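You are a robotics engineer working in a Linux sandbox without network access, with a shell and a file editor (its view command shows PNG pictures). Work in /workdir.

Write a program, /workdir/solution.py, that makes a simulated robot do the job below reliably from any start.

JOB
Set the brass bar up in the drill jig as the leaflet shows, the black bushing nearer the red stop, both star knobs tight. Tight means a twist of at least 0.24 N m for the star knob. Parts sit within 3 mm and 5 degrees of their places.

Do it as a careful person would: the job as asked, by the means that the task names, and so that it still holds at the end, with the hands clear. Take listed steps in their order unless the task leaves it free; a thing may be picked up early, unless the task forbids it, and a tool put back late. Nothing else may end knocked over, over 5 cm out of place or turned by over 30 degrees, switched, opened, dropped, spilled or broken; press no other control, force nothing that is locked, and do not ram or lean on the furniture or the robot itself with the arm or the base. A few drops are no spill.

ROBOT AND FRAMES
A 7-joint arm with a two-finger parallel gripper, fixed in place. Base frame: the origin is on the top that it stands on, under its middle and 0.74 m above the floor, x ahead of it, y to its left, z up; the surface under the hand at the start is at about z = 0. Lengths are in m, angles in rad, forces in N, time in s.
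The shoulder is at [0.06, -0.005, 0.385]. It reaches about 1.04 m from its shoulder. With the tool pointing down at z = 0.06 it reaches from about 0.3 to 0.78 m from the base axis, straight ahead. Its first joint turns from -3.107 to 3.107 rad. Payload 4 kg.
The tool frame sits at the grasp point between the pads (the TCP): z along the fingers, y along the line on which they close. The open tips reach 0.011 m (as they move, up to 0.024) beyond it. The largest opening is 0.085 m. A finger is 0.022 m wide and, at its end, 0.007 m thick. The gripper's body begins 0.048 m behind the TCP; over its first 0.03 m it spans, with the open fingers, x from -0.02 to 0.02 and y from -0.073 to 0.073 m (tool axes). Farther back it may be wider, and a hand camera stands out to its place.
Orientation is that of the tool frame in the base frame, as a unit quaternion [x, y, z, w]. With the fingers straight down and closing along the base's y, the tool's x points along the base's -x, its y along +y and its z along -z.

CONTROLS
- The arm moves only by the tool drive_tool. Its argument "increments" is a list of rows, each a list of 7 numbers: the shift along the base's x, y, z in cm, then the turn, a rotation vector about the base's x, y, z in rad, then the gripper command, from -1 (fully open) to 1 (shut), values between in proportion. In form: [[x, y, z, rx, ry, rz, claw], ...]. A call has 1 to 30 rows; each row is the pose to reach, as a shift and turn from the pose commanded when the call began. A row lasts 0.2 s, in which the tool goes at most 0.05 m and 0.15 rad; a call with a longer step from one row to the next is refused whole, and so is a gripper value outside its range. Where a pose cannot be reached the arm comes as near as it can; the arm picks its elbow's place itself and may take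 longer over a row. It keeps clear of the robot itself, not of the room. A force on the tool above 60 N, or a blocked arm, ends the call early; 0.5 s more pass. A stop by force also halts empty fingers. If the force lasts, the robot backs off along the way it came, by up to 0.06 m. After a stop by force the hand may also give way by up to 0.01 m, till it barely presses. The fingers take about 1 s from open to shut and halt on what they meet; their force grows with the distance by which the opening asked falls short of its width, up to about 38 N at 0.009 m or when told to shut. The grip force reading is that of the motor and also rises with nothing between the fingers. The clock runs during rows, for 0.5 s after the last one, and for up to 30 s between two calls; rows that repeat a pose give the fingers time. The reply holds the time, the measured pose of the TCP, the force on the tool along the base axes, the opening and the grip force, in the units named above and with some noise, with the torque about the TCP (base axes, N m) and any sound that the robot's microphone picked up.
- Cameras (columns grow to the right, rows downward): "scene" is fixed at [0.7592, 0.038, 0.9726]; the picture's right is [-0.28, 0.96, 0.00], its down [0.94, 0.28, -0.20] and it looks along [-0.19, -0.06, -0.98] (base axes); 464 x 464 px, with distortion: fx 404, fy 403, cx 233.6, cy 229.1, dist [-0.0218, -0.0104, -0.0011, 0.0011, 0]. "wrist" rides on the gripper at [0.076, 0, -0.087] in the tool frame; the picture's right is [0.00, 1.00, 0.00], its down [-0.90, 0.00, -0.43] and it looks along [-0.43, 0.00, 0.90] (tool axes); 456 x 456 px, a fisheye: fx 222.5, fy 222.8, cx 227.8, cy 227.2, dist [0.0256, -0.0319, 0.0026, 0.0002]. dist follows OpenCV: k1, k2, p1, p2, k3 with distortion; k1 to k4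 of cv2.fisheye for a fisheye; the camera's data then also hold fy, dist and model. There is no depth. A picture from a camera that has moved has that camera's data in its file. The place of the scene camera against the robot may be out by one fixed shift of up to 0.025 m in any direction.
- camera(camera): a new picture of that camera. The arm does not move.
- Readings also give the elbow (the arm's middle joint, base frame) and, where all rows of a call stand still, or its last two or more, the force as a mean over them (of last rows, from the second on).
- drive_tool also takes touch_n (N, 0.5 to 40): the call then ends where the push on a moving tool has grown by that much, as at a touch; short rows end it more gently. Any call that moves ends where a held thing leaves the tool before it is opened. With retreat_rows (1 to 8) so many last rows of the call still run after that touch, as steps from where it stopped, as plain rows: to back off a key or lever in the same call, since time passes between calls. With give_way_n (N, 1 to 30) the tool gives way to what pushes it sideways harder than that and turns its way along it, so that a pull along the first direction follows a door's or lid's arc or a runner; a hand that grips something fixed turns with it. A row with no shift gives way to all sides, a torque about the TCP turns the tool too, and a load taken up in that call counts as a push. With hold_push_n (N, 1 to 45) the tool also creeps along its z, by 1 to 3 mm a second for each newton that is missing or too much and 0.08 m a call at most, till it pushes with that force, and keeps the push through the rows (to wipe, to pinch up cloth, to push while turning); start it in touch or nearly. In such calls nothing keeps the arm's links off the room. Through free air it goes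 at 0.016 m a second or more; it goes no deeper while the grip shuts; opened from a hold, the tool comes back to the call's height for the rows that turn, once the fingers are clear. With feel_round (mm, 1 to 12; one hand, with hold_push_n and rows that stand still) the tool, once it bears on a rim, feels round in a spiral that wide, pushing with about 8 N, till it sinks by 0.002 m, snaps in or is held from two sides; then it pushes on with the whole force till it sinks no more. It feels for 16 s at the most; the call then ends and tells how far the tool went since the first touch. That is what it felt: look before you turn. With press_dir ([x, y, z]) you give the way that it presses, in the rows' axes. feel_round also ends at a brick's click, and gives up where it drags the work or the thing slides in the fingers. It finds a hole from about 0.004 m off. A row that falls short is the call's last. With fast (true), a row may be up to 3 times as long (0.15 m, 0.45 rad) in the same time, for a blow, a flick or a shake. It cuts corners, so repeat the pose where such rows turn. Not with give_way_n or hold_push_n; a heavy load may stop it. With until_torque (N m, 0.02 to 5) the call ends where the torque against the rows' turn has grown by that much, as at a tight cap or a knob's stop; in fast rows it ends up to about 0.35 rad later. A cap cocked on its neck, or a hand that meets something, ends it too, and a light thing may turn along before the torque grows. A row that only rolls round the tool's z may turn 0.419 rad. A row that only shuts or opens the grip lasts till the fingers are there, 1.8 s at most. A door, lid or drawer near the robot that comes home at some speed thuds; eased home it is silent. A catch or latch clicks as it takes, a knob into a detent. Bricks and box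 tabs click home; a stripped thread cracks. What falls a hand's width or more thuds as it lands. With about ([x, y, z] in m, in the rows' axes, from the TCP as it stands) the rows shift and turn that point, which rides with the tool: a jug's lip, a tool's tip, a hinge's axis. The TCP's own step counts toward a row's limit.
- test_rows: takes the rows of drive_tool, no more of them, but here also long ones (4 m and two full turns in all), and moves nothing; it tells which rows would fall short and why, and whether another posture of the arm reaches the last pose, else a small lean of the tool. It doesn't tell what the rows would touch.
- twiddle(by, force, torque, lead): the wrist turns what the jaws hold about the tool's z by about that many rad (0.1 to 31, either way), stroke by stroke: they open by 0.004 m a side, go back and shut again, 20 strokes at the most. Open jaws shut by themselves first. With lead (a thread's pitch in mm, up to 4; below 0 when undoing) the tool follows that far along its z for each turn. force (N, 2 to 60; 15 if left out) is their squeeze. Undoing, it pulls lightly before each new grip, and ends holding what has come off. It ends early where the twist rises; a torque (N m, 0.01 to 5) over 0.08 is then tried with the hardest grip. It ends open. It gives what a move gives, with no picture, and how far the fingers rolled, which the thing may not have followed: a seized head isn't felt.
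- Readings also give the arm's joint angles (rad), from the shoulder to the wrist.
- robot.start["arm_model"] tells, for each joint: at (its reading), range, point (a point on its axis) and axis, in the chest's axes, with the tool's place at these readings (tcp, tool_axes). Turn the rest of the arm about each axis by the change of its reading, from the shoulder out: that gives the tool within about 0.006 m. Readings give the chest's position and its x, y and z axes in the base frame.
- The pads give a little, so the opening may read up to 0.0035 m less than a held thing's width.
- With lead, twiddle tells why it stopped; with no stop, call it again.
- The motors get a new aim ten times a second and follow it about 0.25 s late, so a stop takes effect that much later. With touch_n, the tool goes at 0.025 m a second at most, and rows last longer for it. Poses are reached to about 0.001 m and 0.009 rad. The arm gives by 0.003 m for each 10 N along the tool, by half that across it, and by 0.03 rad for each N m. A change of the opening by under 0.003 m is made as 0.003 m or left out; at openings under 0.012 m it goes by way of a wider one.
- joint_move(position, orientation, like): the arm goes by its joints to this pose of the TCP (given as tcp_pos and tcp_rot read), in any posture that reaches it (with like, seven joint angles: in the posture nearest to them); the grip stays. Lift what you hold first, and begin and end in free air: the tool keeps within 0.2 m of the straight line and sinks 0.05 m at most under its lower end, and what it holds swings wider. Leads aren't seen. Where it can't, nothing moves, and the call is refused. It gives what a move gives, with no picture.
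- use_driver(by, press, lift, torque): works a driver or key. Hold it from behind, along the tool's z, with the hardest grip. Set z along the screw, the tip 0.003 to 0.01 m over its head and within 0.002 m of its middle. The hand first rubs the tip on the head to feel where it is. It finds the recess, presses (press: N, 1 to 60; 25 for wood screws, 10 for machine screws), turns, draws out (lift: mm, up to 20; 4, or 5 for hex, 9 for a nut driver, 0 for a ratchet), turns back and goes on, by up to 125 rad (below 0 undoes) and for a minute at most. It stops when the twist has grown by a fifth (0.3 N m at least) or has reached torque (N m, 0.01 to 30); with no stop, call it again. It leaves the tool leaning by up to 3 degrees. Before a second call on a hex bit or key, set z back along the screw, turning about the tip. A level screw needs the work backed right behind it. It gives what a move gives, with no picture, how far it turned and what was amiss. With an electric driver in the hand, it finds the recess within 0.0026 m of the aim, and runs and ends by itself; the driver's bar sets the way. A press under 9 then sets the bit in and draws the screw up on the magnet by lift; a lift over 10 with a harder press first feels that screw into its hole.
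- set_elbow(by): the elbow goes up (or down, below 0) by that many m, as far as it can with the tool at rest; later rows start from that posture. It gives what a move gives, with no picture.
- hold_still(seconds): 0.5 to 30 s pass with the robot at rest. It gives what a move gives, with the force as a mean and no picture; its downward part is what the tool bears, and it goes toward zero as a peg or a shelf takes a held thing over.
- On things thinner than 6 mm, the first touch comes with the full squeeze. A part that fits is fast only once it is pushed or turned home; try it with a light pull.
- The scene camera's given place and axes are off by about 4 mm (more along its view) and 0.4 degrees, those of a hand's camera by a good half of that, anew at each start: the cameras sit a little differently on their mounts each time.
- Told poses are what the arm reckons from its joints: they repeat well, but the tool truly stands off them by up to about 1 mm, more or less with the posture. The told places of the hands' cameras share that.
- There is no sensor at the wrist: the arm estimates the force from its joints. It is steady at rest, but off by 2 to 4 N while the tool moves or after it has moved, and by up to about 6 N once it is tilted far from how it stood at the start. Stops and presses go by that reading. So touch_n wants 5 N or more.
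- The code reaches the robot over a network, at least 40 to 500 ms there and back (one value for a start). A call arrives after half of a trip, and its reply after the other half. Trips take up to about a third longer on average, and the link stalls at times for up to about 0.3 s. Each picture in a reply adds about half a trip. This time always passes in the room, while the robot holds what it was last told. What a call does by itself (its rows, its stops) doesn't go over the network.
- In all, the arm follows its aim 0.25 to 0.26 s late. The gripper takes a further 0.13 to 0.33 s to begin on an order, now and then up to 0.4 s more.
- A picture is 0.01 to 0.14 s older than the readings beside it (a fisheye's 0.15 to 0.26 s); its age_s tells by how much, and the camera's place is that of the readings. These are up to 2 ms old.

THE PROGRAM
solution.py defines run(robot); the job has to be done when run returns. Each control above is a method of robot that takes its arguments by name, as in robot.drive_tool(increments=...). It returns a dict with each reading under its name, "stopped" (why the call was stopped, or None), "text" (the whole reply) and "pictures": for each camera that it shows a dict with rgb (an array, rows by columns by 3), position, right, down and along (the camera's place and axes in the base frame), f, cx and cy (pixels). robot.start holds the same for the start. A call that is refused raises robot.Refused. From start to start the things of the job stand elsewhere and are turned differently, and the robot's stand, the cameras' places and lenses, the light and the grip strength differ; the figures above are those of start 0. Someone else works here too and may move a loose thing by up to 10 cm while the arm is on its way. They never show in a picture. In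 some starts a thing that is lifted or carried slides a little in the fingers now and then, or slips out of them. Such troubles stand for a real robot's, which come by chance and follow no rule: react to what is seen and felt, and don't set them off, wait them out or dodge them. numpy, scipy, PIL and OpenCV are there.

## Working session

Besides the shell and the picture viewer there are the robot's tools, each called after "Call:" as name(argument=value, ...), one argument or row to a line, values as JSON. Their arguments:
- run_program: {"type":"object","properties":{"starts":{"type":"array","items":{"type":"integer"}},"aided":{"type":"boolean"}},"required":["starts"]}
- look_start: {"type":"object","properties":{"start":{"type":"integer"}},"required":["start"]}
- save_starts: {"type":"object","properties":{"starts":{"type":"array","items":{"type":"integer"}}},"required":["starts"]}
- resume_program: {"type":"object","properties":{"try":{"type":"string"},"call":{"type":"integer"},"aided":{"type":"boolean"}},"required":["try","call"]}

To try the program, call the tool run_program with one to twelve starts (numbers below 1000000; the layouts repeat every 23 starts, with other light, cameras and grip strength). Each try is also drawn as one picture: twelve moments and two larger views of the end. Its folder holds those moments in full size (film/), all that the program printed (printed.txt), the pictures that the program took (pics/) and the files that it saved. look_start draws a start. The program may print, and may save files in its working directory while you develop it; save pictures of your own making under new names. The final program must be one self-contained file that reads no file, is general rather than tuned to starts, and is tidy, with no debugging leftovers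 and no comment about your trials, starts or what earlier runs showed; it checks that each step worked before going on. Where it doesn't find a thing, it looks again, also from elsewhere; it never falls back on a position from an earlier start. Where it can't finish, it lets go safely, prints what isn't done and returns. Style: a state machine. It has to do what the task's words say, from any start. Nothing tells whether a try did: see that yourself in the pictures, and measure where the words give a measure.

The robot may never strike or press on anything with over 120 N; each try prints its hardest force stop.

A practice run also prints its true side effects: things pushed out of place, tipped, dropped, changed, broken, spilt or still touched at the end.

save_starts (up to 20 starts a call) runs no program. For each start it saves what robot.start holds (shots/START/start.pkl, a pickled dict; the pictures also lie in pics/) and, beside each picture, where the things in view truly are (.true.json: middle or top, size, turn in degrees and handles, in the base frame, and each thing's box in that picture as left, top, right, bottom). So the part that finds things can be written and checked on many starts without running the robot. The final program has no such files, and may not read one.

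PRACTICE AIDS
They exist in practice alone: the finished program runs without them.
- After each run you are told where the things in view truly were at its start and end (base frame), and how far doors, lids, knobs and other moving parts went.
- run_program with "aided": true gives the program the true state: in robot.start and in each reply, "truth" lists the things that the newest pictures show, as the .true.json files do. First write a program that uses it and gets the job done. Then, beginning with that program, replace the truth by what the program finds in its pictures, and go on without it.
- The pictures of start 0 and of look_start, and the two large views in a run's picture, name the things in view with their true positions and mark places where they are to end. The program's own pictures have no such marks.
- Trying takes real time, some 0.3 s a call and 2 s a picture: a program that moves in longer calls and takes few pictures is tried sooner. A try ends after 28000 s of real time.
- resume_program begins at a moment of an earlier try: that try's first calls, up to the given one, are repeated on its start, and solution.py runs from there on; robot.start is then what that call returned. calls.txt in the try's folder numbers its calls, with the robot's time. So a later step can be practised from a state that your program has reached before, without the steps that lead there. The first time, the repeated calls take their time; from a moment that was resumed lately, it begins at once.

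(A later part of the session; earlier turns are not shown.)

```bash
cd /workdir && sed -n '/^# -* .*\(pictures\|seeing\|vision\|camera\)/,$p' solution.py | sed -n '1,470p' | head -470
```

```text
# ---------------------------------------------------------------- pictures

EDGE_BINS = 12


class View:
    """One picture of the wrist camera, with its lens and the place that it was taken from."""

    FIELD = 0.93        # rad from the lens's axis, within which the picture is trusted

    def __init__(self, picture, correction, arm):
        axes = np.c_[picture["right"], picture["down"], picture["along"]]
        self.told = pose(picture["position"], Rotation.from_matrix(axes).as_matrix())
        self.pose = self.told @ correction
        self.tool, self.joints = arm.pose, arm.joints
        self.hand = hand_solids(arm.opening).at(arm.pose)
        self.focal = np.array([picture["f"], picture["fy"]])
        self.centre = np.array([picture["cx"], picture["cy"]])
        self.lens = np.array(picture["dist"][:4], float)
        self.image = cv2.GaussianBlur(np.asarray(picture["rgb"], np.float32), (0, 0), 0.6)

    @property
    def eye(self):
        return self.pose[:3, 3]

    @cached_property
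    def hues(self):
        """For each pixel, the logarithms of red over green and of blue over green."""
        logs = np.log(self.image + 8)
        return logs[..., ::2] - logs[..., 1:2]

    def sample(self, picture, points):
        """The values that a picture like this one has where the points show."""
        pixels = np.clip(self.project(points) + 0.5, 0, min(self.image.shape[:2]) - 1).astype(int)
        return picture[pixels[:, 1], pixels[:, 0]]

    def project(self, points):
        local = (points - self.eye) @ self.pose[:3, :3]
        off_axis = np.hypot(local[..., 0], local[..., 1]) + 1e-12
        angle = np.arctan2(off_axis, local[..., 2])
        bent = angle * np.polyval([*self.lens[::-1], 1], np.minimum(angle, 1.2) ** 2)
        return local[..., :2] * (bent / off_axis)[..., None] * self.focal + self.centre

    def rays(self, pixels):
        flat = (pixels - self.centre) / self.focal
        bent = np.linalg.norm(flat, axis=-1, keepdims=True) + 1e-12
        angle = np.minimum(bent, 1.2)
        for _ in range(3):
            angle = np.minimum(bent / np.polyval([*self.lens[::-1], 1], angle ** 2), 1.2)
        local = np.concatenate([flat / bent * np.sin(angle), np.cos(angle)], axis=-1)
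        return local @ self.pose[:3, :3].T

    def slopes(self, points):
        """How each point's pixel moves with its place: points by 2 by 3."""
        pixels = self.project(points)
        return np.stack([self.project(points + 1e-5 * e) - pixels for e in np.eye(3)], -1) / 1e-5

    def sees(self, points, others=NO_SOLIDS):
        inside = unit(points - self.eye) @ self.pose[:3, 2] > np.cos(self.FIELD)
        return inside & ~self.hand.hide(points, self.eye) & ~others.hide(points, self.eye)

    def in_line(self, points, solids):
        """Which points show at the same pixels as the solids."""
        return solids.hide(2 * points - self.eye, self.eye, 0)

    def outline(self, shape, place, others=NO_SOLIDS):
        """The edge points of a shape at that place that this picture shows, with tangents."""
        eye = apply(inverse(place), self.eye)
        points, tangents = shape.contour(eye)
        facing = ~shape.body.hide(points, eye)
        points, tangents = apply(place, points[facing]), tangents[facing] @ place[:3, :3].T
        seen = self.sees(points, others)
        return points[seen], tangents[seen]

    def nearest_edges(self, points, tangents, spread):
        """For each point, the offset in pixels of the likeliest edge across its tangent, how
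        clear that edge is, and how the offset changes with the point's place."""
        pixels, slopes = self.project(points), self.slopes(points)
        along = np.einsum("nij,nj->ni", slopes, tangents)
        stretch = np.linalg.norm(along, axis=1) / np.linalg.norm(slopes, axis=(1, 2)) * 1.41
        along = unit(along)
        across = along[:, ::-1] * (-1, 1)
        offsets = np.arange(-2 * spread - 1.5, 2 * spread + 1.6, 0.5)
        line = pixels[:, None] + offsets[:, None] * across[:, None]
        profile = sum(cv2.remap(self.image, (line + side * along[:, None]).astype(np.float32),
                                None, cv2.INTER_CUBIC) for side in (-1, 0, 1)) / 3
        rise = np.linalg.norm(profile[:, 2:] - profile[:, :-2], axis=2)
        before, peak, after = rise[:, :-2], rise[:, 1:-1], rise[:, 2:]
        bend = np.minimum(before - 2 * peak + after, -1e-6)
        offset = offsets[2:-2] + np.clip(0.25 * (before - after) / bend, -0.5, 0.5)
        contrast = peak / (profile[:, 2:-2].mean(axis=2) + 25)
        clarity = np.clip((contrast - 0.04) / 0.2, 0, 1) * (peak >= before) * (peak > after)
        merit = clarity * contrast ** 0.25 * np.exp(-0.5 * (offset / spread) ** 2)
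        best = (np.arange(len(points)), merit.argmax(axis=1))
        return offset[best], clarity[best] * stretch, np.einsum("ni,nij->nj", across, slopes)

    @cached_property
    def edge_maps(self):
        """For each direction, how clearly an edge of that direction passes near each pixel."""
        dx, dy = (cv2.Sobel(self.image, -1, *order, scale=0.125) for order in ((1, 0), (0, 1)))
        level = self.image.mean(axis=2) + 25
        xx, xy, yy = ((a * b).sum(axis=2) / level ** 2 for a, b in ((dx, dx), (dx, dy), (dy, dy)))
        contrast = np.sqrt(xx + yy)
        crest = contrast / (cv2.dilate(contrast, np.ones((3, 3))) + 1e-6)
        clarity = np.clip((contrast - 0.03) / 0.12, 0, 1) * crest ** 2
        direction = 0.5 * np.arctan2(2 * xy, xx - yy) + np.pi / 2
        maps = [clarity * np.cos(direction - i * np.pi / EDGE_BINS) ** 12 for i in range(EDGE_BINS)]
        cross = cv2.getStructuringElement(cv2.MORPH_CROSS, (3, 3))
        return np.stack([cv2.dilate(255 * m, cross) for m in maps]).astype(np.uint8)

    def edge_support(self, points, tangents, shifts):
        """For each shift of the points, the sum of the edge clarity under them."""
        pixels, slopes = self.project(points), self.slopes(points)
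        along = np.einsum("nij,nj->ni", slopes, tangents)
        bins = np.rint(np.arctan2(along[:, 1], along[:, 0]) * EDGE_BINS / np.pi).astype(int)
        moved = (pixels[:, :, None] + slopes @ shifts.T + 0.5).astype(int)
        moved = np.clip(moved, 0, min(self.image.shape[:2]) - 1)
        found = self.edge_maps[bins[:, None] % EDGE_BINS, moved[:, 1], moved[:, 0]]
        return found.sum(axis=0) / 255


class RepeatedView(View):
    """A view from the same place as an earlier one. Known parts have gone or come since."""

    def __init__(self, view, earlier, gone, come):
        self.__dict__.update(view.__dict__)
        self.gone, self.come = gone, come
        rays = self.rays(np.dstack(np.indices(self.image.shape[:2])[::-1]))
        ground = self.eye + rays * (self.eye[2] - 0.02) / np.maximum(-rays[..., 2:], 0.3)
        sources = earlier.project(ground).astype(np.float32)
        before = cv2.remap(earlier.image, sources, None, cv2.INTER_LINEAR)
        lit = before.mean(axis=2) > 40
        before *= np.median((self.image[lit] + 1) / (before[lit] + 1), axis=0)
        cross = cv2.getStructuringElement(cv2.MORPH_CROSS, (3, 3))
        excess = np.maximum(self.image - cv2.dilate(before, cross),
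                            cv2.erode(before, cross) - self.image)
        changed = excess.max(axis=2) > 0.1 * (before.mean(axis=2) + 25)
        changed = cv2.morphologyEx(changed.astype(np.uint8), cv2.MORPH_CLOSE, np.ones((3, 3)))
        self.changed = cv2.morphologyEx(changed, cv2.MORPH_OPEN, cross)
        self.edge_maps = self.edge_maps * cv2.dilate(self.changed, np.ones((5, 5)))


def firmness(spreads, axes=np.eye(3)):
    """The information matrix of six spreads: shifts along the axes and turns about them."""
    frame = np.kron(np.eye(2), axes)
    return frame @ np.diag(1 / np.square(spreads)) @ frame.T


FREE = firmness([0.02] * 3 + [0.5] * 3)
LEVEL = firmness([0.02, 0.02, 0.002, 0.002, 0.002, 0.5])
FLAT = firmness([0.01, 0.01, 0.00005, 0.0005, 0.0005, 0.3])
SEATED = firmness([0.002, 0.002, 0.0005, 0.02, 0.02, 0.1])
WIDE_FIT, CLOSE_FIT = (4, 3, 2, 2, 1.5, 1, 1, 1), (2, 1.5, 1, 1, 1)


def edge_equations(view, shape, place, others, spread):
    """Weighted offsets of a shape's edges in a view, their slopes, and the points."""
    points, tangents = view.outline(shape, place, others)
    if not len(points):
        return np.zeros(0), np.zeros(0), np.zeros((0, 3)), points
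    offsets, clarity, slopes = view.nearest_edges(points, tangents, spread)
    weights = clarity / (1 + (offsets / (0.7 * spread)) ** 2) ** 2 / spread ** 2
    return offsets, weights, slopes, points


def fit(shape, start, views, others=NO_SOLIDS, prior=FREE, spreads=CLOSE_FIT):
    """The place of a shape that suits the views best, and the share of its edges found there."""
    place = start
    for spread in spreads:
        matrix, pull, found = prior.copy(), prior @ difference(start, place), []
        for view in views:
            offsets, weights, slopes, points = edge_equations(view, shape, place, others, spread)
            rows = np.c_[slopes, np.cross(points - place[:3, 3], slopes)]
            matrix += rows.T @ (rows * weights[:, None])
            pull += rows.T @ (weights * offsets)
            found.extend(weights * spread ** 2)
        place = nudged(place, np.linalg.solve(matrix, pull))
    return place, sum(found) / (len(found) + 10)


def best_fit(shape, starts, views, others=NO_SOLIDS, prior=FREE, spreads=CLOSE_FIT):
    """The best of the fits that begin at the results of a search."""
    return max((fit(shape, start, views, others, prior, spreads) for start, _ in starts),
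               key=lambda result: result[1])


def calibrate(shape, place, views):
    """The camera's true seat on its mount and the place of a shape that stands on the bench,
    from views of that shape from several sides."""
    place = flat_pose(*place[:2, 3], 0, np.arctan2(place[1, 0], place[0, 0]))
    prior = np.diag(1 / np.square([0.02, 0.02, 0.0004, 0.002, 0.002, 0.1]
                                  + [0.002, 0.002, 0.004] + [0.005] * 3 + [0.0003] * 3 * len(views)))
    state = np.zeros(len(prior))        # the shape's place, the mount, each view's own shift
    for spread in (5, 4, *WIDE_FIT, 1, 1):
        matrix, pull = prior.copy(), -prior @ state
        for i, view in enumerate(views):
            own = slice(12 + 3 * i, 15 + 3 * i)
            view.pose = shifted(view.told @ nudged(np.eye(4), state[6:12]), state[own])
            offsets, weights, slopes, points = edge_equations(
                view, shape, nudged(place, state[:6]), NO_SOLIDS, spread)
            rows = np.zeros((len(points), len(state)))
            rows[:, :6] = np.c_[slopes, np.cross(points - place[:3, 3], slopes)]
            rows[:, 6:9] = -slopes @ view.pose[:3, :3]
            rows[:, 9:12] = -np.cross(points - view.eye, slopes) @ view.pose[:3, :3]
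            rows[:, own] = -slopes
            matrix += rows.T @ (rows * weights[:, None])
            pull += rows.T @ (weights * offsets)
        state += np.linalg.solve(matrix, pull)
    return nudged(np.eye(4), state[6:12]), nudged(place, state[:6])


def grid(reach, step, heights=(0,)):
    """Shifts on a level disc, at each of the heights."""
    ticks = np.arange(-int(reach / step), int(reach / step) + 1) * step
    shifts = np.stack(np.meshgrid(ticks, ticks, heights), axis=-1).reshape(-1, 3)
    return shifts[np.hypot(shifts[:, 0], shifts[:, 1]) <= reach + 1e-9]


def search(shape, places, shifts, views, others=NO_SOLIDS):
    """Each place at its best shift, with the share of edges found there, the best first."""
    results = []
    for place in places:
        support, count = np.zeros(len(shifts)), 10
        for view in views:
            points, tangents = view.outline(shape, place, others)
            every = slice(None, None, len(points) // 150 + 1)
            support += view.edge_support(points[every], tangents[every], shifts)
            count += len(points[every])
        results.append((shifted(place, shifts[support.argmax()]), support.max() / count))
    return sorted(results, key=lambda result: -result[1])


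# ---------------------------------------------------------------- finding things

# Hues as they differ from the mat's. A pixel has the colour of the nearest entry.
PALETTE = [("mat", (0, 0)), ("wood", (0.13, -0.1)), ("wood", (0.26, -0.2)), ("wood", (0.36, -0.33)),
           ("grey", (0.115, 0.09)), ("blue", (-0.2, 0.1)), ("brass", (0.3, -0.62)), ("red", (0.8, 0.1))]
LOOKALIKES = [[PLATE], [BAR], [VEE, KNOB, BLACK_BUSHING, PIN], [GOLD_BUSHING]]
RED_STOP = np.array([-71, 0, 52]) * MM


def lookalikes(kind):
    return next(group for group in LOOKALIKES if kind in group)


def lattice(x0, x1, y0, y1, step):
    """Points on z = 0, rows by columns by 3."""
    x, y = np.meshgrid(np.arange(x0, x1 + 1e-6, step), np.arange(y0, y1 + 1e-6, step))
    return np.stack([x, y, 0 * x], axis=-1)


def red_spots(view):
    """The places of red patches that are of the stop's size if they are at its height."""
    red = (view.hues[..., 0] > 0.5) & (view.hues[..., 1] > -0.3)
    _, _, stats, centres = cv2.connectedComponentsWithStats(red.astype(np.uint8))
    for area, ray in zip(stats[1:, cv2.CC_STAT_AREA], view.rays(centres[1:])):
        distance = (RED_STOP[2] - view.eye[2]) / min(ray[2], -0.01)
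        if ray[2] < -0.5 and 2e-4 < area * (distance / view.focal[0]) ** 2 < 3e-3:
            yield view.eye + distance * ray


def find_jig(view, on_board=True):
    """The jig's frame and the share of its edges found there; at first, of the board's too."""
    found = [(None, 0)]
    for spot in red_spots(view):
        places = pose(spot) @ spins(120) @ pose(-RED_STOP)
        for place, _ in search(COARSE_JIG, places, grid(0.014, 0.002), [view])[:2]:
            place, share = fit(JIG, place, [view], prior=LEVEL, spreads=WIDE_FIT)
            if on_board:
                share = min(share, fit(KIT_BOARD, place, [view], JIG.body.at(place), LEVEL, (2, 2))[1])
            found.append((place, share))
    return max(found, key=lambda result: result[1])


def find_standing(shape, jig, zone, views, others):
    """The place and edge share of a large thing that stands in a zone of the jig's frame."""
    places = [jig @ flat_pose(x, y, 0, yaw) for x, y, _ in lattice(*zone, 0.04).reshape(-1, 3)
              for yaw in np.radians(np.arange(-15, 16, 3))]
    best = search(shape, places, grid(0.029, 0.003), views, others)[:6]
    return best_fit(shape, best, views, others, LEVEL, WIDE_FIT + (2,))


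def mat_hue(jig, views, others):
    """The usual hue of the bench round the board."""
    points = lattice(-0.25, 0.45, -0.18, 0.2, 0.01).reshape(-1, 3)
    points = apply(jig, points[KIT_BOARD.body.distance(points) > 0.01])
    return np.median(np.vstack([view.sample(view.hues, points[view.sees(points, others)])
                                for view in views]), axis=0)


class Finder:
    """Finds parts in a few views by their colour and their edges.

    The floor is what they can lie on, besides the bench; the screens are all that can hide them.
    """

    CELL = 0.004
    LEAST_MERIT = 0.17
    BENEFIT = 0.25      # of the doubt, for a part whose edges suit though its patch does not
    RESTING = firmness([0.01, 0.01, 0.003, 0.15, 0.15, 0.5])

    def __init__(self, views, mat, floor, screens):
        self.views, self.mat, self.floor, self.screens = views, mat, floor, screens

    def marks(self, kind, view, points):
        """Which points show where the picture has the kind's colour."""
        names, hues = zip(*PALETTE)
        distances = np.linalg.norm((view.sample(view.hues, points) - self.mat)[:, None] - hues, axis=2)
        return (np.array(names) == kind.colour)[distances.argmin(axis=1)]

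    def overlap(self, kind, place, views):
        """How well the part's silhouette and the marked patch cover each other, 0 to 1."""
        middle, body = apply(place, kind.middle), kind.shape.body.at(place)
        both, either = 0, 20
        for view in views:
            facing = hand_pose(middle, view.eye - middle, view.pose[:3, 0])
            points = apply(facing, grid(kind.radius + 0.008, 0.002))
            points = points[view.sees(points, self.screens)]
            inside = view.in_line(points, body)
            marked = self.marks(kind, view, points)
            both += np.sum(inside & marked)
            either += np.sum(inside | marked)
        return both / either

    def views_of(self, spot):
        """The nearest views that show the spot."""
        near = spot + grid(0.01, 0.005, [0.008])
        views = sorted(self.views, key=lambda view: np.linalg.norm(view.eye - spot))
        return [view for view in views if view.sees(near, self.screens).mean() > 0.5][:3]

    def refine(self, kind, start, views, prior=RESTING):
        place, share = fit(kind.shape, start, views, self.screens, prior, WIDE_FIT)
        return Part(kind, place, share, share * (self.BENEFIT + self.overlap(kind, place, views)))

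    def may_be_propped(self, part):
        """Whether the part is on or beside something that could keep it from lying flat."""
        skin = apply(part.place, part.kind.skin)
        return np.ptp(self.screens.tops(np.vstack([skin + by for by in 0.008 * circle(4)]))) > MM

    def settle(self, part, views):
        """The part laid flat, unless it may be propped up and that suits the views clearly better."""
        kind, level = part.kind, part.kind.levelled(part.place)
        drop = apply(level, kind.skin)[:, 2].min() - self.floor.tops(part.middle[None])[0]
        flat = self.refine(kind, shifted(level, -drop * EZ), views, FLAT)
        if flat.share < 0.85 * part.share and self.may_be_propped(part):
            return part
        distance, angle = kind.offset(flat.place, part.place)
        return replace(part, place=flat.place) if distance < 0.003 and angle < 0.12 else flat

    def best_of(self, kind, starts, views):
        starts = sorted(starts, key=lambda start: -start[1])[:7]
        return max((self.refine(kind, start, views) for start, _ in starts), key=lambda part: part.merit)

    def resting_near(self, kind, spot, views):
        """The part of this kind, in any of its rests, that suits the views best near the spot."""
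        ground = self.floor.tops(spot + grid(0.01, 0.005))
        heights = np.unique([ground.min(), ground.mean(), ground.max()])
        shifts = grid(0.008 + kind.radius / 4, 0.002, heights - heights[0])
        foot = pose((*spot[:2], heights[0]))
        starts = [start for guesses in kind.guesses
                  for start in search(kind.shape, foot @ guesses, shifts, views, self.screens)[:2]]
        return self.best_of(kind, starts, views)

    def leaning_near(self, kind, spot, views):
        """The part of this kind, at any slant, that suits the views best near the spot."""
        shifts = grid(0.008 + kind.radius / 8, 0.0025, np.arange(-0.012, 0.01, 0.003))
        starts = search(kind.shape, pose(spot) @ kind.attitudes, shifts, views, self.screens)
        return self.best_of(kind, starts, views)

    def cocked_near(self, kind, place, views):
        """The part that suits the views best a little above that place, perhaps aslant."""
        leans = np.vstack([np.zeros(3), 0.1 * circle(8), 0.22 * circle(8)])
        places = [pose(apply(place, kind.middle), turn(lean) @ place[:3, :3]) @ pose(-kind.middle)
                  for lean in leans]
        shifts = grid(0.008, 0.002, np.arange(0, 0.013, 0.002))
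        return self.best_of(kind, search(kind.shape, places, shifts, views, self.screens), views)

    def identify(self, kinds, spot, last_seen=None):
        """The part of one of these kinds that suits the views best near the spot."""
        views = self.views_of(spot)
        found = [self.resting_near(kind, spot, views) for kind in kinds]
        if last_seen:
            found.append(self.refine(last_seen.kind, last_seen.place, views))
            if self.may_be_propped(last_seen):
                found.append(self.leaning_near(last_seen.kind, spot, views))
        return max((self.settle(part, views) for part in found), key=lambda part: part.merit)

    def spots(self, kind, points, seen):
        """The middles of patches of the kind's colour and size, the clearest first."""
        flat = points.reshape(-1, 3)
        votes = sum(mask & self.marks(kind, view, flat) for view, mask in zip(self.views, seen))
        share = (votes / np.maximum(sum(seen), 1.5)).reshape(points.shape[:2])
        size = max(0.004, kind.radius - 0.035) / self.CELL
        standing_out = cv2.GaussianBlur(share, (0, 0), size) - cv2.GaussianBlur(share, (0, 0), size + 6)
        peaks = standing_out >= np.maximum(cv2.dilate(standing_out, np.ones((7, 7))), 0.25 / size)
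        return points[peaks][np.argsort(-standing_out[peaks])]

    def find_all(self, kinds, frame, zone):
        """The parts of these kinds that lie in a zone, beside the jig."""
        points = apply(frame, lattice(*zone, self.CELL))
        flat = points.reshape(-1, 3)
        flat[:, 2] = np.minimum(self.floor.tops(flat), 0.012) + 0.01
        seen = [view.sees(flat, self.screens.grown(0.003)) for view in self.views]
        parts = []
        for group in LOOKALIKES:
            group = [kind for kind in group if kind in kinds]
            for spot in self.spots(group[0], points, seen) if group else []:
                if any(part.body.gap(spot[None]) < 0.005 for part in parts):
                    continue
                part = self.identify(group, spot)
                if part.merit > self.LEAST_MERIT and self.screens.gap(part.middle[None]) > 0.002:
                    parts.append(part)
                    self.screens += part.body
                    for view, mask in zip(self.views, seen):
                        mask &= ~part.body.grown(0.003).hide(flat, view.eye)
        return parts


class ChangeFinder(Finder):
    """Finds a part in repeated views by what has changed, whatever its colour and its slant."""

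    LEAST_MERIT, BENEFIT = 0.1, 0.0

    def marks(self, kind, view, points):
        """Where a known part has come, a change means nothing; where one has gone, colour decides."""
        return ((view.sample(view.changed, points) > 0) & ~view.in_line(points, view.come)
                & (~view.in_line(points, view.gone) | super().marks(kind, view, points)))

    def changed_points(self, kind, frame, zone):
        """The points in space that show as changed from nearly every side that they are seen from."""
        ground = apply(frame, lattice(*zone, self.CELL).reshape(-1, 3))
        layers = (ground + height * EZ for height in np.arange(self.CELL, 0.12, self.CELL))
        points = np.vstack([layer[sum(view.sample(view.changed, layer) for view in self.views) >= 2]
                            for layer in layers])
        ayes, noes = np.zeros((2, len(points)))
        for view in self.views:
            seen, marked = view.sees(points, self.screens), self.marks(kind, view, points)
            ayes += seen & marked
            noes += seen & ~marked & ~view.in_line(points, view.gone + view.come)
        return points[(ayes >= 2) & (ayes > 2.4 * noes)]

    def find(self, kind, frame, zone, known):
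        """The part of this kind, not among the known, that best explains a large change; or None."""
        points, found = self.changed_points(kind, frame, zone), []
        while len(points) >= 5 and len(found) < 16 and all(part.merit < 0.2 for part in found):
            crowds = KDTree(points).query_ball_point(points, kind.radius, return_length=True)
            spot = points[crowds.argmax()]
            for _ in range(3):
                within = np.linalg.norm(points - spot, axis=1) < kind.radius + 0.005
                spot = points[within].mean(axis=0)
            views, points = self.views_of(spot), points[~within]
            for near in (self.resting_near, self.leaning_near):
                part = self.settle(near(kind, spot, views), views)
                if not part.is_among(known, 0.01):
                    found.append(replace(part, certain=True))
        least = self.LEAST_MERIT / (2 if kind is PIN else 1)        # it mirrors what is round it
        found = [part for part in found if part.merit > least]
        return max(found, key=lambda part: part.merit, default=None)


# ---------------------------------------------------------------- the arm and the hand

FULL_OPENING = 0.085
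CAMERA_MOUNT = pose((0.076, 0, -0.0866), np.array([[0, -0.9031, -0.4294],
                                                   [1, 0, 0],
                                                   [0, -0.4294, 0.9031]]))


def fingertip(opening):
    """How far the fingertips reach beyond the TCP; their links swing forward as they close."""
```

Call:
run_program(
  starts=[207,208,209,210,211,212,213,214,215,216,217,218],
)

```text
start 207: the program ran to its end; ended at 1131 s after 573 calls; force stops 0; side effects: none; picture: runs/034_start207/film.png
truly, at the start (base frame, m): vee block middle [0.323, -0.179, 0.02], turned 122.0 degrees; vee block middle [0.296, -0.045, 0.021], turned -23.0 degrees; stop pin middle [0.661, 0.294, 0.034], turned 45.0 degrees; brass bar middle [0.402, 0.206, 0.01], turned -159.0 degrees; bushing plate middle [0.575, 0.041, 0.011], turned 61.0 degrees; black drill bushing middle [0.759, 0.028, 0.011], turned 159.0 degrees; gold drill bushing middle [0.72, 0.296, 0.011], turned -47.0 degrees; star knob middle [0.637, 0.135, 0.019], turned -94.0 degrees; star knob middle [0.609, 0.201, 0.019], turned -179.0 degrees; jig base middle [0.441, -0.044, 0.045], turned 45.0 degrees; jig kit board middle [0.502, 0.078, 0.011], turned 45.0 degrees
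truly, at the end (base frame, m): vee block middle [0.408, -0.076, 0.041], turned -135.0 degrees; vee block middle [0.472, -0.013, 0.041], turned -135.0 degrees; stop pin middle [0.488, 0.002, 0.04], turned -76.0 degrees; brass bar middle [0.44, -0.044, 0.054], turned -135.0 degrees; bushing plate middle [0.44, -0.044, 0.07], turned 44.0 degrees; black drill bushing middle [0.429, -0.055, 0.076], turned 160.0 degrees; gold drill bushing middle [0.451, -0.034, 0.076], turned -32.0 degrees; star knob middle [0.413, -0.018, 0.088], turned -164.0 degrees; star knob middle [0.467, -0.072, 0.088], turned -101.0 degrees; jig base middle [0.44, -0.045, 0.045], turned 45.0 degrees; jig kit board middle [0.502, 0.078, 0.011], turned 45.0 degrees; drill jig leaflet middle [0.286, 0.293, 0.133], turned 45.0 degrees
truly, parts that move: mower starter handle slides from 0 (shut) to 450 (open) mm: -0 at the start, -0 to -0 on the way, -0 at the end
The vee block by the red stop is in place.
The vee block by the pin is in place.
The stop pin is in place.
The brass bar is in place.
The bushing plate is in place.
The black bushing is in place.
The gold bushing is in place.
The first star knob is in place.
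The second star knob is in place.

start 208: the program ran to its end; ended at 1297 s after 617 calls; force stops 0; side effects: none; picture: runs/034_start208/film.png
truly, at the start (base frame, m): vee block middle [0.359, -0.229, 0.021], turned -14.0 degrees; vee block middle [0.25, -0.083, 0.021], turned 84.0 degrees; stop pin middle [0.626, 0.258, 0.034], turned 45.0 degrees; brass bar middle [0.478, 0.297, 0.01], turned -163.0 degrees; bushing plate middle [0.594, -0.115, 0.005], turned 33.0 degrees; black drill bushing middle [0.687, 0.014, 0.011], turned 82.0 degrees; gold drill bushing middle [0.659, 0.132, 0.017], turned -152.0 degrees; star knob middle [0.846, 0.127, 0.013], turned 93.0 degrees; star knob middle [0.619, 0.105, 0.019], turned 167.0 degrees; drill jig leaflet middle [0.29, 0.292, 0.133], turned 47.0 degrees; jig kit board middle [0.467, 0.043, 0.011], turned 45.0 degrees; mower starter handle middle [0.159, 0.415, 0.029], slid to -0.0 (shut 0.0, open 0.45)
truly, at the end (base frame, m): vee block middle [0.373, -0.112, 0.041], turned -135.0 degrees; vee block middle [0.437, -0.049, 0.041], turned -135.0 degrees; stop pin middle [0.453, -0.033, 0.04], turned -150.0 degrees; brass bar middle [0.405, -0.08, 0.054], turned -135.0 degrees; bushing plate middle [0.405, -0.08, 0.07], turned -135.0 degrees; black drill bushing middle [0.395, -0.09, 0.076], turned 82.0 degrees; gold drill bushing middle [0.416, -0.069, 0.076], turned -4.0 degrees; star knob middle [0.379, -0.053, 0.088], turned -106.0 degrees; star knob middle [0.432, -0.107, 0.088], turned -107.0 degrees; jig base middle [0.405, -0.08, 0.045], turned 45.0 degrees; jig kit board middle [0.467, 0.042, 0.011], turned 45.0 degrees; drill jig leaflet middle [0.29, 0.292, 0.133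], turned 47.0 degrees
truly, parts that move: mower starter handle slides from 0 (shut) to 450 (open) mm: -0 at the start, -0 to -0 on the way, -0 at the end
The vee block by the red stop is in place.
The vee block by the pin is in place.
pick: the stop pin is not seen where it was
The stop pin is in place.
The brass bar is in place.
The bushing plate is in place.
The black bushing is in place.
The gold bushing is in place.
The first star knob is in place.
The second star knob is in place.

start 209: the program ran to its end; ended at 1523 s after 684 calls; force stops 0; side effects: none; picture: runs/034_start209/film.png
truly, at the start (base frame, m): vee block middle [0.303, -0.194, 0.021], turned 80.0 degrees; vee block middle [0.241, -0.11, 0.021], turned -82.0 degrees; stop pin middle [0.626, 0.258, 0.034], turned 45.0 degrees; brass bar middle [0.26, 0.004, 0.016], turned 112.0 degrees; bushing plate middle [0.554, 0.016, 0.011], turned 121.0 degrees; black drill bushing middle [0.726, 0.253, 0.011], turned -82.0 degrees; gold drill bushing middle [0.746, 0.016, 0.011], turned 36.0 degrees; star knob middle [0.839, 0.114, 0.013], turned -158.0 degrees; star knob middle [0.739, 0.11, 0.014], turned -72.0 degrees; jig base middle [0.405, -0.08, 0.045], turned 45.0 degrees
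truly, at the end (base frame, m): vee block middle [0.437, -0.048, 0.041], turned 45.0 degrees; vee block middle [0.373, -0.111, 0.041], turned -135.0 degrees; stop pin middle [0.452, -0.033, 0.04], turned -150.0 degrees; brass bar middle [0.405, -0.08, 0.054], turned -135.0 degrees; bushing plate middle [0.405, -0.079, 0.07], turned 45.0 degrees; black drill bushing middle [0.394, -0.09, 0.076], turned 23.0 degrees; gold drill bushing middle [0.415, -0.069, 0.076], turned 110.0 degrees; star knob middle [0.432, -0.107, 0.088], turned -106.0 degrees; star knob middle [0.378, -0.053, 0.088], turned -107.0 degrees; jig base middle [0.405, -0.08, 0.045], turned 45.0 degrees; jig kit board middle [0.467, 0.042, 0.011], turned 45.0 degrees; drill jig leaflet middle [0.28, 0.279, 0.133], turned 44.0 degrees
truly, parts that move: mower starter handle slides from 0 (shut) to 450 (open) mm: -0 at the start, -0 to -0 on the way, -0 at the end
The vee block by the red stop is in place.
The vee block by the pin is in place.
pick: the stop pin is not seen where it was
The stop pin is in place.
The brass bar is in place.
pick: the bushing plate is not seen where it was
The bushing plate is in place.
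The black bushing is in place.
The gold bushing is in place.
carry: a move was stopped: the held thing left the tool; the commanded pose is now the measured one
The first star knob is in place.
The second star knob is in place.

start 210: the program ran to its end; ended at 1333 s after 610 calls; force stops 0; side effects: none; picture: runs/034_start210/film.png
truly, at the start (base frame, m): vee block middle [0.409, 0.118, 0.021], turned 5.0 degrees; vee block middle [0.307, 0.123, 0.021], turned -111.0 degrees; stop pin middle [0.26, 0.675, 0.034], turned 90.0 degrees; brass bar middle [0.225, 0.47, 0.016], turned -51.0 degrees; bushing plate middle [0.439, 0.477, 0.01], turned 142.0 degrees; black drill bushing middle [0.323, 0.613, 0.017], turned 6.0 degrees; gold drill bushing middle [0.519, 0.624, 0.011], turned -126.0 degrees; star knob middle [0.337, 0.536, 0.019], turned 102.0 degrees; star knob middle [0.467, 0.594, 0.013], turned -27.0 degrees; jig base middle [0.343, 0.28, 0.045], turned 90.0 degrees; jig kit board middle [0.3, 0.41, 0.011], turned 90.0 degrees
truly, at the end (base frame, m): vee block middle [0.342, 0.324, 0.041], turned 90.0 degrees; vee block middle [0.341, 0.233, 0.041], turned 90.0 degrees; stop pin middle [0.342, 0.345, 0.04], turned -15.0 degrees; brass bar middle [0.341, 0.278, 0.054], turned 90.0 degrees; bushing plate middle [0.341, 0.278, 0.07], turned -90.0 degrees; black drill bushing middle [0.341, 0.263, 0.076], turned 24.0 degrees; gold drill bushing middle [0.341, 0.293, 0.076], turned 69.0 degrees; star knob middle [0.38, 0.278, 0.088], turned 60.0 degrees; star knob middle [0.304, 0.279, 0.088], turned -1.0 degrees; jig base middle [0.342, 0.279, 0.045], turned 90.0 degrees; jig kit board middle [0.299, 0.409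, 0.011], turned 90.0 degrees; drill jig leaflet middle [0.039, 0.478, 0.133], turned 86.0 degrees
The vee block by the red stop is in place.
The vee block by the pin is in place.
The stop pin is in place.
The brass bar is in place.
carry: a move was stopped: the held thing left the tool; the commanded pose is now the measured one
The bushing plate is in place.
The black bushing is in place.
The gold bushing is in place.
The first star knob is in place.
The second star knob is in place.

start 211: the program ran to its end; ended at 1939 s after 875 calls; force stops 0; side effects: none; picture: runs/034_start211/film.png
truly, at the start (base frame, m): vee block middle [0.207, 0.222, 0.015], turned 6.0 degrees; vee block middle [0.135, 0.067, 0.019], turned 39.0 degrees; stop pin middle [0.647, -0.237, 0.034], turned -45.0 degrees; brass bar middle [0.413, 0.097, 0.016], turned 137.0 degrees; bushing plate middle [0.364, -0.237, 0.009], turned 162.0 degrees; black drill bushing middle [0.549, -0.355, 0.017], turned 13.0 degrees; gold drill bushing middle [0.538, -0.424, 0.011], turned -151.0 degrees; star knob middle [0.65, -0.333, 0.016], turned -137.0 degrees; star knob middle [0.532, -0.175, 0.019], turned 83.0 degrees; jig kit board middle [0.431, -0.078, 0.011], turned -45.0 degrees; jig base middle [0.309, -0.016, 0.045], turned -45.0 degrees
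truly, at the end (base frame, m): vee block middle [0.277, 0.016, 0.041], turned -45.0 degrees; vee block middle [0.34, -0.048, 0.041], turned -45.0 degrees; stop pin middle [0.355, -0.064, 0.04], turned 147.0 degrees; brass bar middle [0.308, -0.016, 0.054], turned 135.0 degrees; bushing plate middle [0.309, -0.016, 0.07], turned 135.0 degrees; black drill bushing middle [0.298, -0.006, 0.076], turned 27.0 degrees; gold drill bushing middle [0.32, -0.027, 0.076], turned 166.0 degrees; star knob middle [0.282, -0.043, 0.088], turned -20.0 degrees; star knob middle [0.336, 0.011, 0.088], turned 108.0 degrees; jig base middle [0.309, -0.016, 0.045], turned -45.0 degrees; jig kit board middle [0.431, -0.078, 0.011], turned -45.0 degrees; drill jig leaflet middle [0.556, 0.175, 0.133], turned -43.0 degrees
truly, parts that move: mower starter handle slides from 0 (shut) to 450 (open) mm: -0 at the start, -0 to -0 on the way, -0 at the end
The vee block by the red stop is in place.
carry: a move was stopped: the held thing left the tool; the commanded pose is now the measured one
The vee block by the pin is in place.
lift: a move was stopped: stopped in row 3: the held thing left the tool; the commanded pose is now the measured one
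pick: the stop pin is not seen where it was
The stop pin is in place.
The brass bar is in place.
The bushing plate is in place.
The black bushing is in place.
The gold bushing is in place.
The first star knob is in place.
The second star knob is in place.

start 212: the program ran to its end; ended at 1240 s after 590 calls; force stops 0; side effects: none; picture: runs/034_start212/film.png
truly, at the start (base frame, m): vee block middle [0.229, -0.213, 0.021], turned -19.0 degrees; vee block middle [0.169, -0.172, 0.019], turned 84.0 degrees; stop pin middle [0.555, 0.258, 0.034], turned 45.0 degrees; brass bar middle [0.191, 0.055, 0.01], turned 39.0 degrees; bushing plate middle [0.454, 0.041, 0.011], turned -67.0 degrees; black drill bushing middle [0.635, 0.227, 0.017], turned -26.0 degrees; gold drill bushing middle [0.67, 0.249, 0.011], turned 90.0 degrees; star knob middle [0.64, 0.14, 0.019], turned -109.0 degrees; star knob middle [0.666, 0.031, 0.013], turned 99.0 degrees; jig kit board middle [0.396, 0.043, 0.011], turned 45.0 degrees; jig base middle [0.334, -0.08, 0.045], turned 45.0 degrees; drill jig leaflet middle [0.245, 0.298, 0.133], turned 48.0 degrees
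truly, at the end (base frame, m): vee block middle [0.366, -0.048, 0.041], turned -135.0 degrees; vee block middle [0.302, -0.112, 0.041], turned -135.0 degrees; stop pin middle [0.381, -0.033, 0.04], turned 135.0 degrees; brass bar middle [0.334, -0.08, 0.054], turned 45.0 degrees; bushing plate middle [0.334, -0.081, 0.07], turned -135.0 degrees; black drill bushing middle [0.323, -0.091, 0.076], turned -86.0 degrees; gold drill bushing middle [0.344, -0.07, 0.076], turned -91.0 degrees; star knob middle [0.361, -0.107, 0.088], turned -44.0 degrees; star knob middle [0.307, -0.053, 0.088], turned -47.0 degrees; jig base middle [0.334, -0.08, 0.045], turned 45.0 degrees; jig kit board middle [0.396, 0.042, 0.011], turned 45.0 degrees; drill jig leaflet middle [0.245, 0.298, 0.133], turned 48.0 degrees
The vee block by the red stop is in place.
The vee block by the pin is in place.
The stop pin is in place.
The brass bar is in place.
pick: the bushing plate is not seen where it was
The bushing plate is in place.
The black bushing is in place.
The gold bushing is in place.
The first star knob is in place.
The second star knob is in place.

start 213: the program ran to its end; ended at 1612 s after 730 calls; force stops 0; side effects: none; picture: runs/034_start213/film.png
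truly, at the start (base frame, m): vee block middle [0.14, -0.313, 0.021], turned -48.0 degrees; vee block middle [0.045, -0.28, 0.015], turned 27.0 degrees; stop pin middle [0.675, -0.26, 0.034], turned 0.0 degrees; brass bar middle [0.509, -0.177, 0.016], turned -122.0 degrees; bushing plate middle [0.446, -0.437, 0.01], turned -132.0 degrees; black drill bushing middle [0.591, -0.363, 0.017], turned -77.0 degrees; gold drill bushing middle [0.53, -0.297, 0.017], turned 56.0 degrees; star knob middle [0.587, -0.449, 0.014], turned 25.0 degrees; star knob middle [0.742, -0.326, 0.013], turned 2.0 degrees; jig base middle [0.28, -0.343, 0.045], turned 0.0 degrees; jig kit board middle [0.41, -0.3, 0.011], turned 0.0 degrees
truly, at the end (base frame, m): vee block middle [0.324, -0.343, 0.041], turned 0.0 degrees; vee block middle [0.235, -0.343, 0.041], turned 0.0 degrees; stop pin middle [0.346, -0.343, 0.04], turned -105.0 degrees; brass bar middle [0.279, -0.343, 0.054], turned 0.0 degrees; bushing plate middle [0.279, -0.342, 0.07], turned 180.0 degrees; black drill bushing middle [0.264, -0.342, 0.076], turned -91.0 degrees; gold drill bushing middle [0.294, -0.342, 0.076], turned -44.0 degrees; star knob middle [0.279, -0.381, 0.088], turned -86.0 degrees; star knob middle [0.28, -0.305, 0.088], turned -89.0 degrees; jig base middle [0.279, -0.343, 0.045], turned 0.0 degrees; jig kit board middle [0.41, -0.3, 0.011], turned 0.0 degrees; drill jig leaflet middle [0.383, 0.004, 0.133], turned 3.0 degrees
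truly, parts that move: mower starter handle slides from 0 (shut) to 450 (open) mm: -0 at the start, -0 to -0 on the way, -0 at the end
The vee block by the red stop is in place.
The vee block by the pin is in place.
The stop pin is in place.
The brass bar is in place.
The bushing plate is in place.
The black bushing is in place.
pick: the gold drill bushing is not seen where it was
The gold bushing is in place.
The first star knob is in place.
carry: a move was stopped: the held thing left the tool; the commanded pose is now the measured one
carry: a move was stopped: the held thing left the tool; the commanded pose is now the measured one
The second star knob is in place.

start 214: the program ran to its end; ended at 1380 s after 581 calls; force stops 0; side effects: none; picture: runs/034_start214/film.png
truly, at the start (base frame, m): vee block middle [0.022, -0.243, 0.015], turned -147.0 degrees; vee block middle [0.101, -0.288, 0.021], turned 121.0 degrees; stop pin middle [0.625, -0.26, 0.034], turned 0.0 degrees; brass bar middle [0.27, -0.149, 0.01], turned 7.0 degrees; bushing plate middle [0.377, -0.357, 0.011], turned 20.0 degrees; black drill bushing middle [0.483, -0.379, 0.017], turned -125.0 degrees; gold drill bushing middle [0.661, -0.488, 0.011], turned -32.0 degrees; star knob middle [0.567, -0.346, 0.019], turned -101.0 degrees; star knob middle [0.54, -0.514, 0.013], turned -36.0 degrees; drill jig leaflet middle [0.425, -0.01, 0.133], turned 1.0 degrees; jig kit board middle [0.36, -0.3, 0.011], turned 0.0 degrees; mower starter handle middle [0.406, 0.181, 0.029], slid to -0.0 (shut 0.0, open 0.45); beige work shorts middle [0.862, -0.265, 0.037], its own corners (two of the hem, then the upper outer ends) [[0.813, -0.254, 0.005], [0.819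, -0.372, 0.005], [0.927, -0.386, 0.007], [0.954, -0.236, 0.007]], the middle of its top edge [0.882, -0.341, 0.005], 18% lying open
truly, at the end (base frame, m): vee block middle [0.275, -0.342, 0.041], turned 0.0 degrees; vee block middle [0.185, -0.341, 0.041], turned 180.0 degrees; stop pin middle [0.296, -0.342, 0.04], turned 104.0 degrees; brass bar middle [0.23, -0.342, 0.054], turned 0.0 degrees; bushing plate middle [0.23, -0.341, 0.07], turned -180.0 degrees; black drill bushing middle [0.215, -0.341, 0.076], turned -170.0 degrees; gold drill bushing middle [0.245, -0.341, 0.076], turned -137.0 degrees; star knob middle [0.23, -0.304, 0.088], turned -27.0 degrees; star knob middle [0.23, -0.38, 0.088], turned 25.0 degrees; jig base middle [0.23, -0.342, 0.045], turned 0.0 degrees; jig kit board middle [0.36, -0.299, 0.011], turned 0.0 degrees; drill jig leaflet middle [0.425, -0.01, 0.133], turned 1.0 degrees
truly, parts that move: mower starter handle slides from 0 (shut) to 450 (open) mm: -0 at the start, -0 to -0 on the way, -0 at the end
The vee block by the red stop is in place.
The vee block by the pin is in place.
The stop pin is in place.
The brass bar is in place.
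The bushing plate is in place.
The black bushing is in place.
The gold bushing is in place.
The first star knob is in place.
The second star knob is in place.

start 215: the program ran to its end; ended at 1121 s after 568 calls; force stops 0; side effects: none; picture: runs/034_start215/film.png
truly, at the start (base frame, m): vee block middle [0.294, -0.086, 0.021], turned 94.0 degrees; vee block middle [0.223, -0.166, 0.015], turned 109.0 degrees; stop pin middle [0.661, 0.294, 0.034], turned 45.0 degrees; brass bar middle [0.428, 0.168, 0.016], turned -14.0 degrees; bushing plate middle [0.628, 0.013, 0.01], turned -141.0 degrees; black drill bushing middle [0.738, 0.176, 0.017], turned -152.0 degrees; gold drill bushing middle [0.733, 0.028, 0.011], turned -57.0 degrees; star knob middle [0.646, 0.168, 0.019], turned -12.0 degrees; star knob middle [0.745, 0.305, 0.013], turned -116.0 degrees; drill jig leaflet middle [0.313, 0.305, 0.133], turned 46.0 degrees; mower starter handle middle [0.194, 0.451, 0.029], slid to -0.0 (shut 0.0, open 0.45); jig kit board middle [0.502, 0.078, 0.011], turned 45.0 degrees; mower bail middle [-0.012, 0.45, 0.245], turned to -0.0 degrees (shut 0.0, open 36.0)
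truly, at the end (base frame, m): vee block middle [0.472, -0.012, 0.041], turned 45.0 degrees; vee block middle [0.408, -0.075, 0.041], turned -135.0 degrees; stop pin middle [0.487, 0.003, 0.04], turned -135.0 degrees; brass bar middle [0.44, -0.043, 0.054], turned 45.0 degrees; bushing plate middle [0.44, -0.044, 0.07], turned -136.0 degrees; black drill bushing middle [0.43, -0.054, 0.076], turned 178.0 degrees; gold drill bushing middle [0.452, -0.033, 0.076], turned 18.0 degrees; star knob middle [0.413, -0.017, 0.088], turned -103.0 degrees; star knob middle [0.467, -0.071, 0.088], turned 138.0 degrees; jig base middle [0.44, -0.044, 0.045], turned 45.0 degrees; jig kit board middle [0.502, 0.079, 0.011], turned 45.0 degrees; drill jig leaflet middle [0.313, 0.305, 0.133], turned 46.0 degrees
truly, parts that move: mower starter handle slides from 0 (shut) to 450 (open) mm: -0 at the start, -0 to -0 on the way, -0 at the end; mower bail turns from 0 (shut) to 36 (open) degrees: -0 at the start, -0 to -0 on the way, -0 at the end
The vee block by the red stop is in place.
The vee block by the pin is in place.
The stop pin is in place.
The brass bar is in place.
The bushing plate is in place.
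The black bushing is in place.
The gold bushing is in place.
The first star knob is in place.
The second star knob is in place.

start 216: the program ran to its end; ended at 1235 s after 597 calls; force stops 0; side effects: none; picture: runs/034_start216/film.png
truly, at the start (base frame, m): vee block middle [0.22, -0.175, 0.015], turned -75.0 degrees; vee block middle [0.366, -0.205, 0.021], turned -123.0 degrees; stop pin middle [0.661, 0.294, 0.034], turned 45.0 degrees; brass bar middle [0.305, 0.06, 0.016], turned 172.0 degrees; bushing plate middle [0.593, 0.071, 0.011], turned 175.0 degrees; black drill bushing middle [0.738, 0.311, 0.011], turned 114.0 degrees; gold drill bushing middle [0.73, 0.261, 0.017], turned 65.0 degrees; star knob middle [0.84, 0.188, 0.013], turned -17.0 degrees; star knob middle [0.658, 0.227, 0.019], turned 122.0 degrees; drill jig leaflet middle [0.265, 0.29, 0.133], turned 44.0 degrees; jig kit board middle [0.502, 0.078, 0.011], turned 45.0 degrees; jig base middle [0.441, -0.044, 0.045], turned 45.0 degrees
truly, at the end (base frame, m): vee block middle [0.408, -0.076, 0.041], turned 45.0 degrees; vee block middle [0.472, -0.012, 0.041], turned -135.0 degrees; stop pin middle [0.488, 0.002, 0.04], turned -30.0 degrees; brass bar middle [0.441, -0.044, 0.054], turned -135.0 degrees; bushing plate middle [0.44, -0.044, 0.07], turned 45.0 degrees; black drill bushing middle [0.429, -0.054, 0.076], turned 39.0 degrees; gold drill bushing middle [0.451, -0.033, 0.076], turned 80.0 degrees; star knob middle [0.467, -0.071, 0.088], turned 137.0 degrees; star knob middle [0.414, -0.017, 0.088], turned 19.0 degrees; jig base middle [0.44, -0.044, 0.045], turned 45.0 degrees; jig kit board middle [0.502, 0.078, 0.011], turned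 45.0 degrees; drill jig leaflet middle [0.265, 0.29, 0.133], turned 44.0 degrees
truly, parts that move: mower starter handle slides from 0 (shut) to 450 (open) mm: -0 at the start, -0 to -0 on the way, -0 at the end; mower bail turns from 0 (shut) to 36 (open) degrees: -0 at the start, -0 to -0 on the way, -0 at the end
The vee block by the red stop is in place.
The vee block by the pin is in place.
The stop pin is in place.
The brass bar is in place.
The bushing plate is in place.
The black bushing is in place.
The gold bushing is in place.
The first star knob is in place.
The second star knob is in place.

start 217: the program ran to its end; ended at 1177 s after 590 calls; force stops 0; side effects: none; picture: runs/034_start217/film.png
truly, at the start (base frame, m): vee block middle [0.081, -0.262, 0.015], turned -97.0 degrees; vee block middle [0.143, -0.361, 0.021], turned -158.0 degrees; stop pin middle [0.675, -0.26, 0.034], turned 0.0 degrees; brass bar middle [0.241, -0.136, 0.01], turned -11.0 degrees; bushing plate middle [0.47, -0.372, 0.011], turned -99.0 degrees; black drill bushing middle [0.558, -0.537, 0.011], turned -166.0 degrees; gold drill bushing middle [0.733, -0.483, 0.011], turned -112.0 degrees; star knob middle [0.72, -0.318, 0.013], turned 146.0 degrees; star knob middle [0.59, -0.484, 0.013], turned -135.0 degrees; jig kit board middle [0.41, -0.3, 0.011], turned 0.0 degrees; jig base middle [0.28, -0.343, 0.045], turned 0.0 degrees; drill jig leaflet middle [0.426, 0.01, 0.133], turned 0.0 degrees
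truly, at the end (base frame, m): vee block middle [0.325, -0.345, 0.041], turned 180.0 degrees; vee block middle [0.234, -0.344, 0.041], turned 180.0 degrees; stop pin middle [0.346, -0.344, 0.04], turned -105.0 degrees; brass bar middle [0.279, -0.344, 0.054], turned 180.0 degrees; bushing plate middle [0.279, -0.344, 0.07], turned 180.0 degrees; black drill bushing middle [0.264, -0.344, 0.076], turned 148.0 degrees; gold drill bushing middle [0.294, -0.345, 0.076], turned 99.0 degrees; star knob middle [0.279, -0.306, 0.088], turned 86.0 degrees; star knob middle [0.279, -0.382, 0.088], turned -97.0 degrees; jig base middle [0.279, -0.344, 0.045], turned 0.0 degrees; jig kit board middle [0.41, -0.301, 0.011], turned 0.0 degrees; drill jig leaflet middle [0.426, 0.01, 0.133], turned 0.0 degrees
truly, parts that move: mower starter handle slides from 0 (shut) to 450 (open) mm: -0 at the start, -0 to -0 on the way, -0 at the end
The vee block by the red stop is in place.
The vee block by the pin is in place.
The stop pin is in place.
The brass bar is in place.
The bushing plate is in place.
The black bushing is in place.
The gold bushing is in place.
The first star knob is in place.
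The second star knob is in place.

start 218: the program ran to its end; ended at 1876 s after 807 calls; force stops 0; side effects: none; picture: runs/034_start218/film.png
truly, at the start (base frame, m): vee block middle [0.303, -0.138, 0.021], turned 66.0 degrees; vee block middle [0.222, -0.087, 0.019], turned -80.0 degrees; stop pin middle [0.626, 0.329, 0.034], turned 45.0 degrees; brass bar middle [0.37, 0.243, 0.01], turned 44.0 degrees; bushing plate middle [0.579, 0.067, 0.011], turned 28.0 degrees; black drill bushing middle [0.751, 0.097, 0.011], turned 71.0 degrees; gold drill bushing middle [0.723, 0.338, 0.011], turned -149.0 degrees; star knob middle [0.668, 0.223, 0.019], turned -168.0 degrees; star knob middle [0.701, 0.119, 0.013], turned 150.0 degrees; jig base middle [0.405, -0.009, 0.045], turned 45.0 degrees; jig kit board middle [0.467, 0.113, 0.011], turned 45.0 degrees
truly, at the end (base frame, m): vee block middle [0.437, 0.023, 0.041], turned 45.0 degrees; vee block middle [0.373, -0.041, 0.041], turned 45.0 degrees; stop pin middle [0.453, 0.038, 0.04], turned -30.0 degrees; brass bar middle [0.405, -0.009, 0.054], turned -135.0 degrees; bushing plate middle [0.405, -0.009, 0.07], turned -136.0 degrees; black drill bushing middle [0.394, -0.02, 0.076], turned 168.0 degrees; gold drill bushing middle [0.416, 0.001, 0.076], turned -150.0 degrees; star knob middle [0.379, 0.018, 0.088], turned 76.0 degrees; star knob middle [0.432, -0.036, 0.088], turned -113.0 degrees; jig base middle [0.405, -0.009, 0.045], turned 45.0 degrees; jig kit board middle [0.467, 0.114, 0.011], turned 45.0 degrees; drill jig leaflet middle [0.257, 0.281, 0.133], turned 44.0 degrees
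truly, parts that move: mower starter handle slides from 0 (shut) to 450 (open) mm: -0 at the start, -0 to -0 on the way, -0 at the end
calibrate_camera: the jig does not look as expected from close by
calibrate_camera: the jig does not look as expected from close by
calibrate_camera: the jig does not look as expected from close by
calibrate_camera: the jig does not look as expected from close by
calibrate_camera: the jig does not look as expected from close by
The vee block by the red stop is in place.
The vee block by the pin is in place.
The stop pin is in place.
There is no room to take the brass bar.
The brass bar is in place.
The bushing plate is in place.
carry: a move was stopped: the held thing left the tool; the commanded pose is now the measured one
The black bushing is in place.
The gold bushing is in place.
The first star knob is in place.
The second star knob is in place.
```

```bash
cd /workdir && ls runs/034_start218/pics | head -30; ls runs/034_start218/pics | wc -l; head -50 runs/034_start218/calls.txt | cut -c1-200; cat runs/034_start218/pics/$(ls runs/034_start218/pics | grep json | sed -n 4p)
```

```text
000_scene.json
000_scene.png
000_wrist.json
000_wrist.png
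002_wrist.json
002_wrist.png
007_wrist.json
007_wrist.png
011_wrist.json
011_wrist.png
015_wrist.json
015_wrist.png
019_wrist.json
019_wrist.png
023_wrist.json
023_wrist.png
027_wrist.json
027_wrist.png
032_wrist.json
032_wrist.png
036_wrist.json
036_wrist.png
038_wrist.json
038_wrist.png
043_wrist.json
043_wrist.png
047_wrist.json
047_wrist.png
051_wrist.json
051_wrist.png
368
1 1.2 s hold_still
2 1.5 s camera
3 3.5 s drive_tool
4 7.2 s joint_move
5 8.6 s hold_still
6 8.9 s camera
7 12.7 s joint_move
8 14.1 s hold_still
9 14.4 s camera
10 17.6 s joint_move
11 18.9 s hold_still
12 19.3 s camera
13 29.4 s joint_move
14 30.7 s hold_still
15 31.1 s camera
16 35.6 s joint_move
17 36.9 s hold_still
18 37.2 s camera
19 41.0 s joint_move
20 42.3 s hold_still
21 42.7 s camera
22 44.9 s joint_move
23 49.7 s joint_move
24 51.1 s hold_still
25 51.4 s camera
26 59.3 s joint_move
27 60.6 s hold_still
28 61.0 s camera
29 63.7 s hold_still
30 64.0 s camera
31 68.2 s drive_tool
32 71.8 s joint_move
33 73.2 s hold_still
34 73.5 s camera
35 76.5 s joint_move
36 77.8 s hold_still
37 78.2 s camera
38 80.9 s joint_move
39 82.2 s hold_still
40 82.6 s camera
41 92.9 s joint_move
42 94.3 s hold_still
43 94.6 s camera
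44 100.0 s joint_move
45 101.4 s hold_still
46 101.7 s camera
47 103.7 s joint_move
48 110.5 s joint_move
49 111.8 s joint_move
50 113.1 s hold_still
{"position": [0.5942, 0.2881, 0.4017], "right": [-0.8455, 0.5133, -0.1469], "down": [0.3128, 0.6992, 0.6429], "along": [0.4327, 0.4976, -0.7517], "f": 222.5, "cx": 227.8, "cy": 227.2, "fy": 222.8, "dist": [0.0256, -0.0319, 0.0026, 0.0002], "model": "fisheye", "age_s": 0.228}
```

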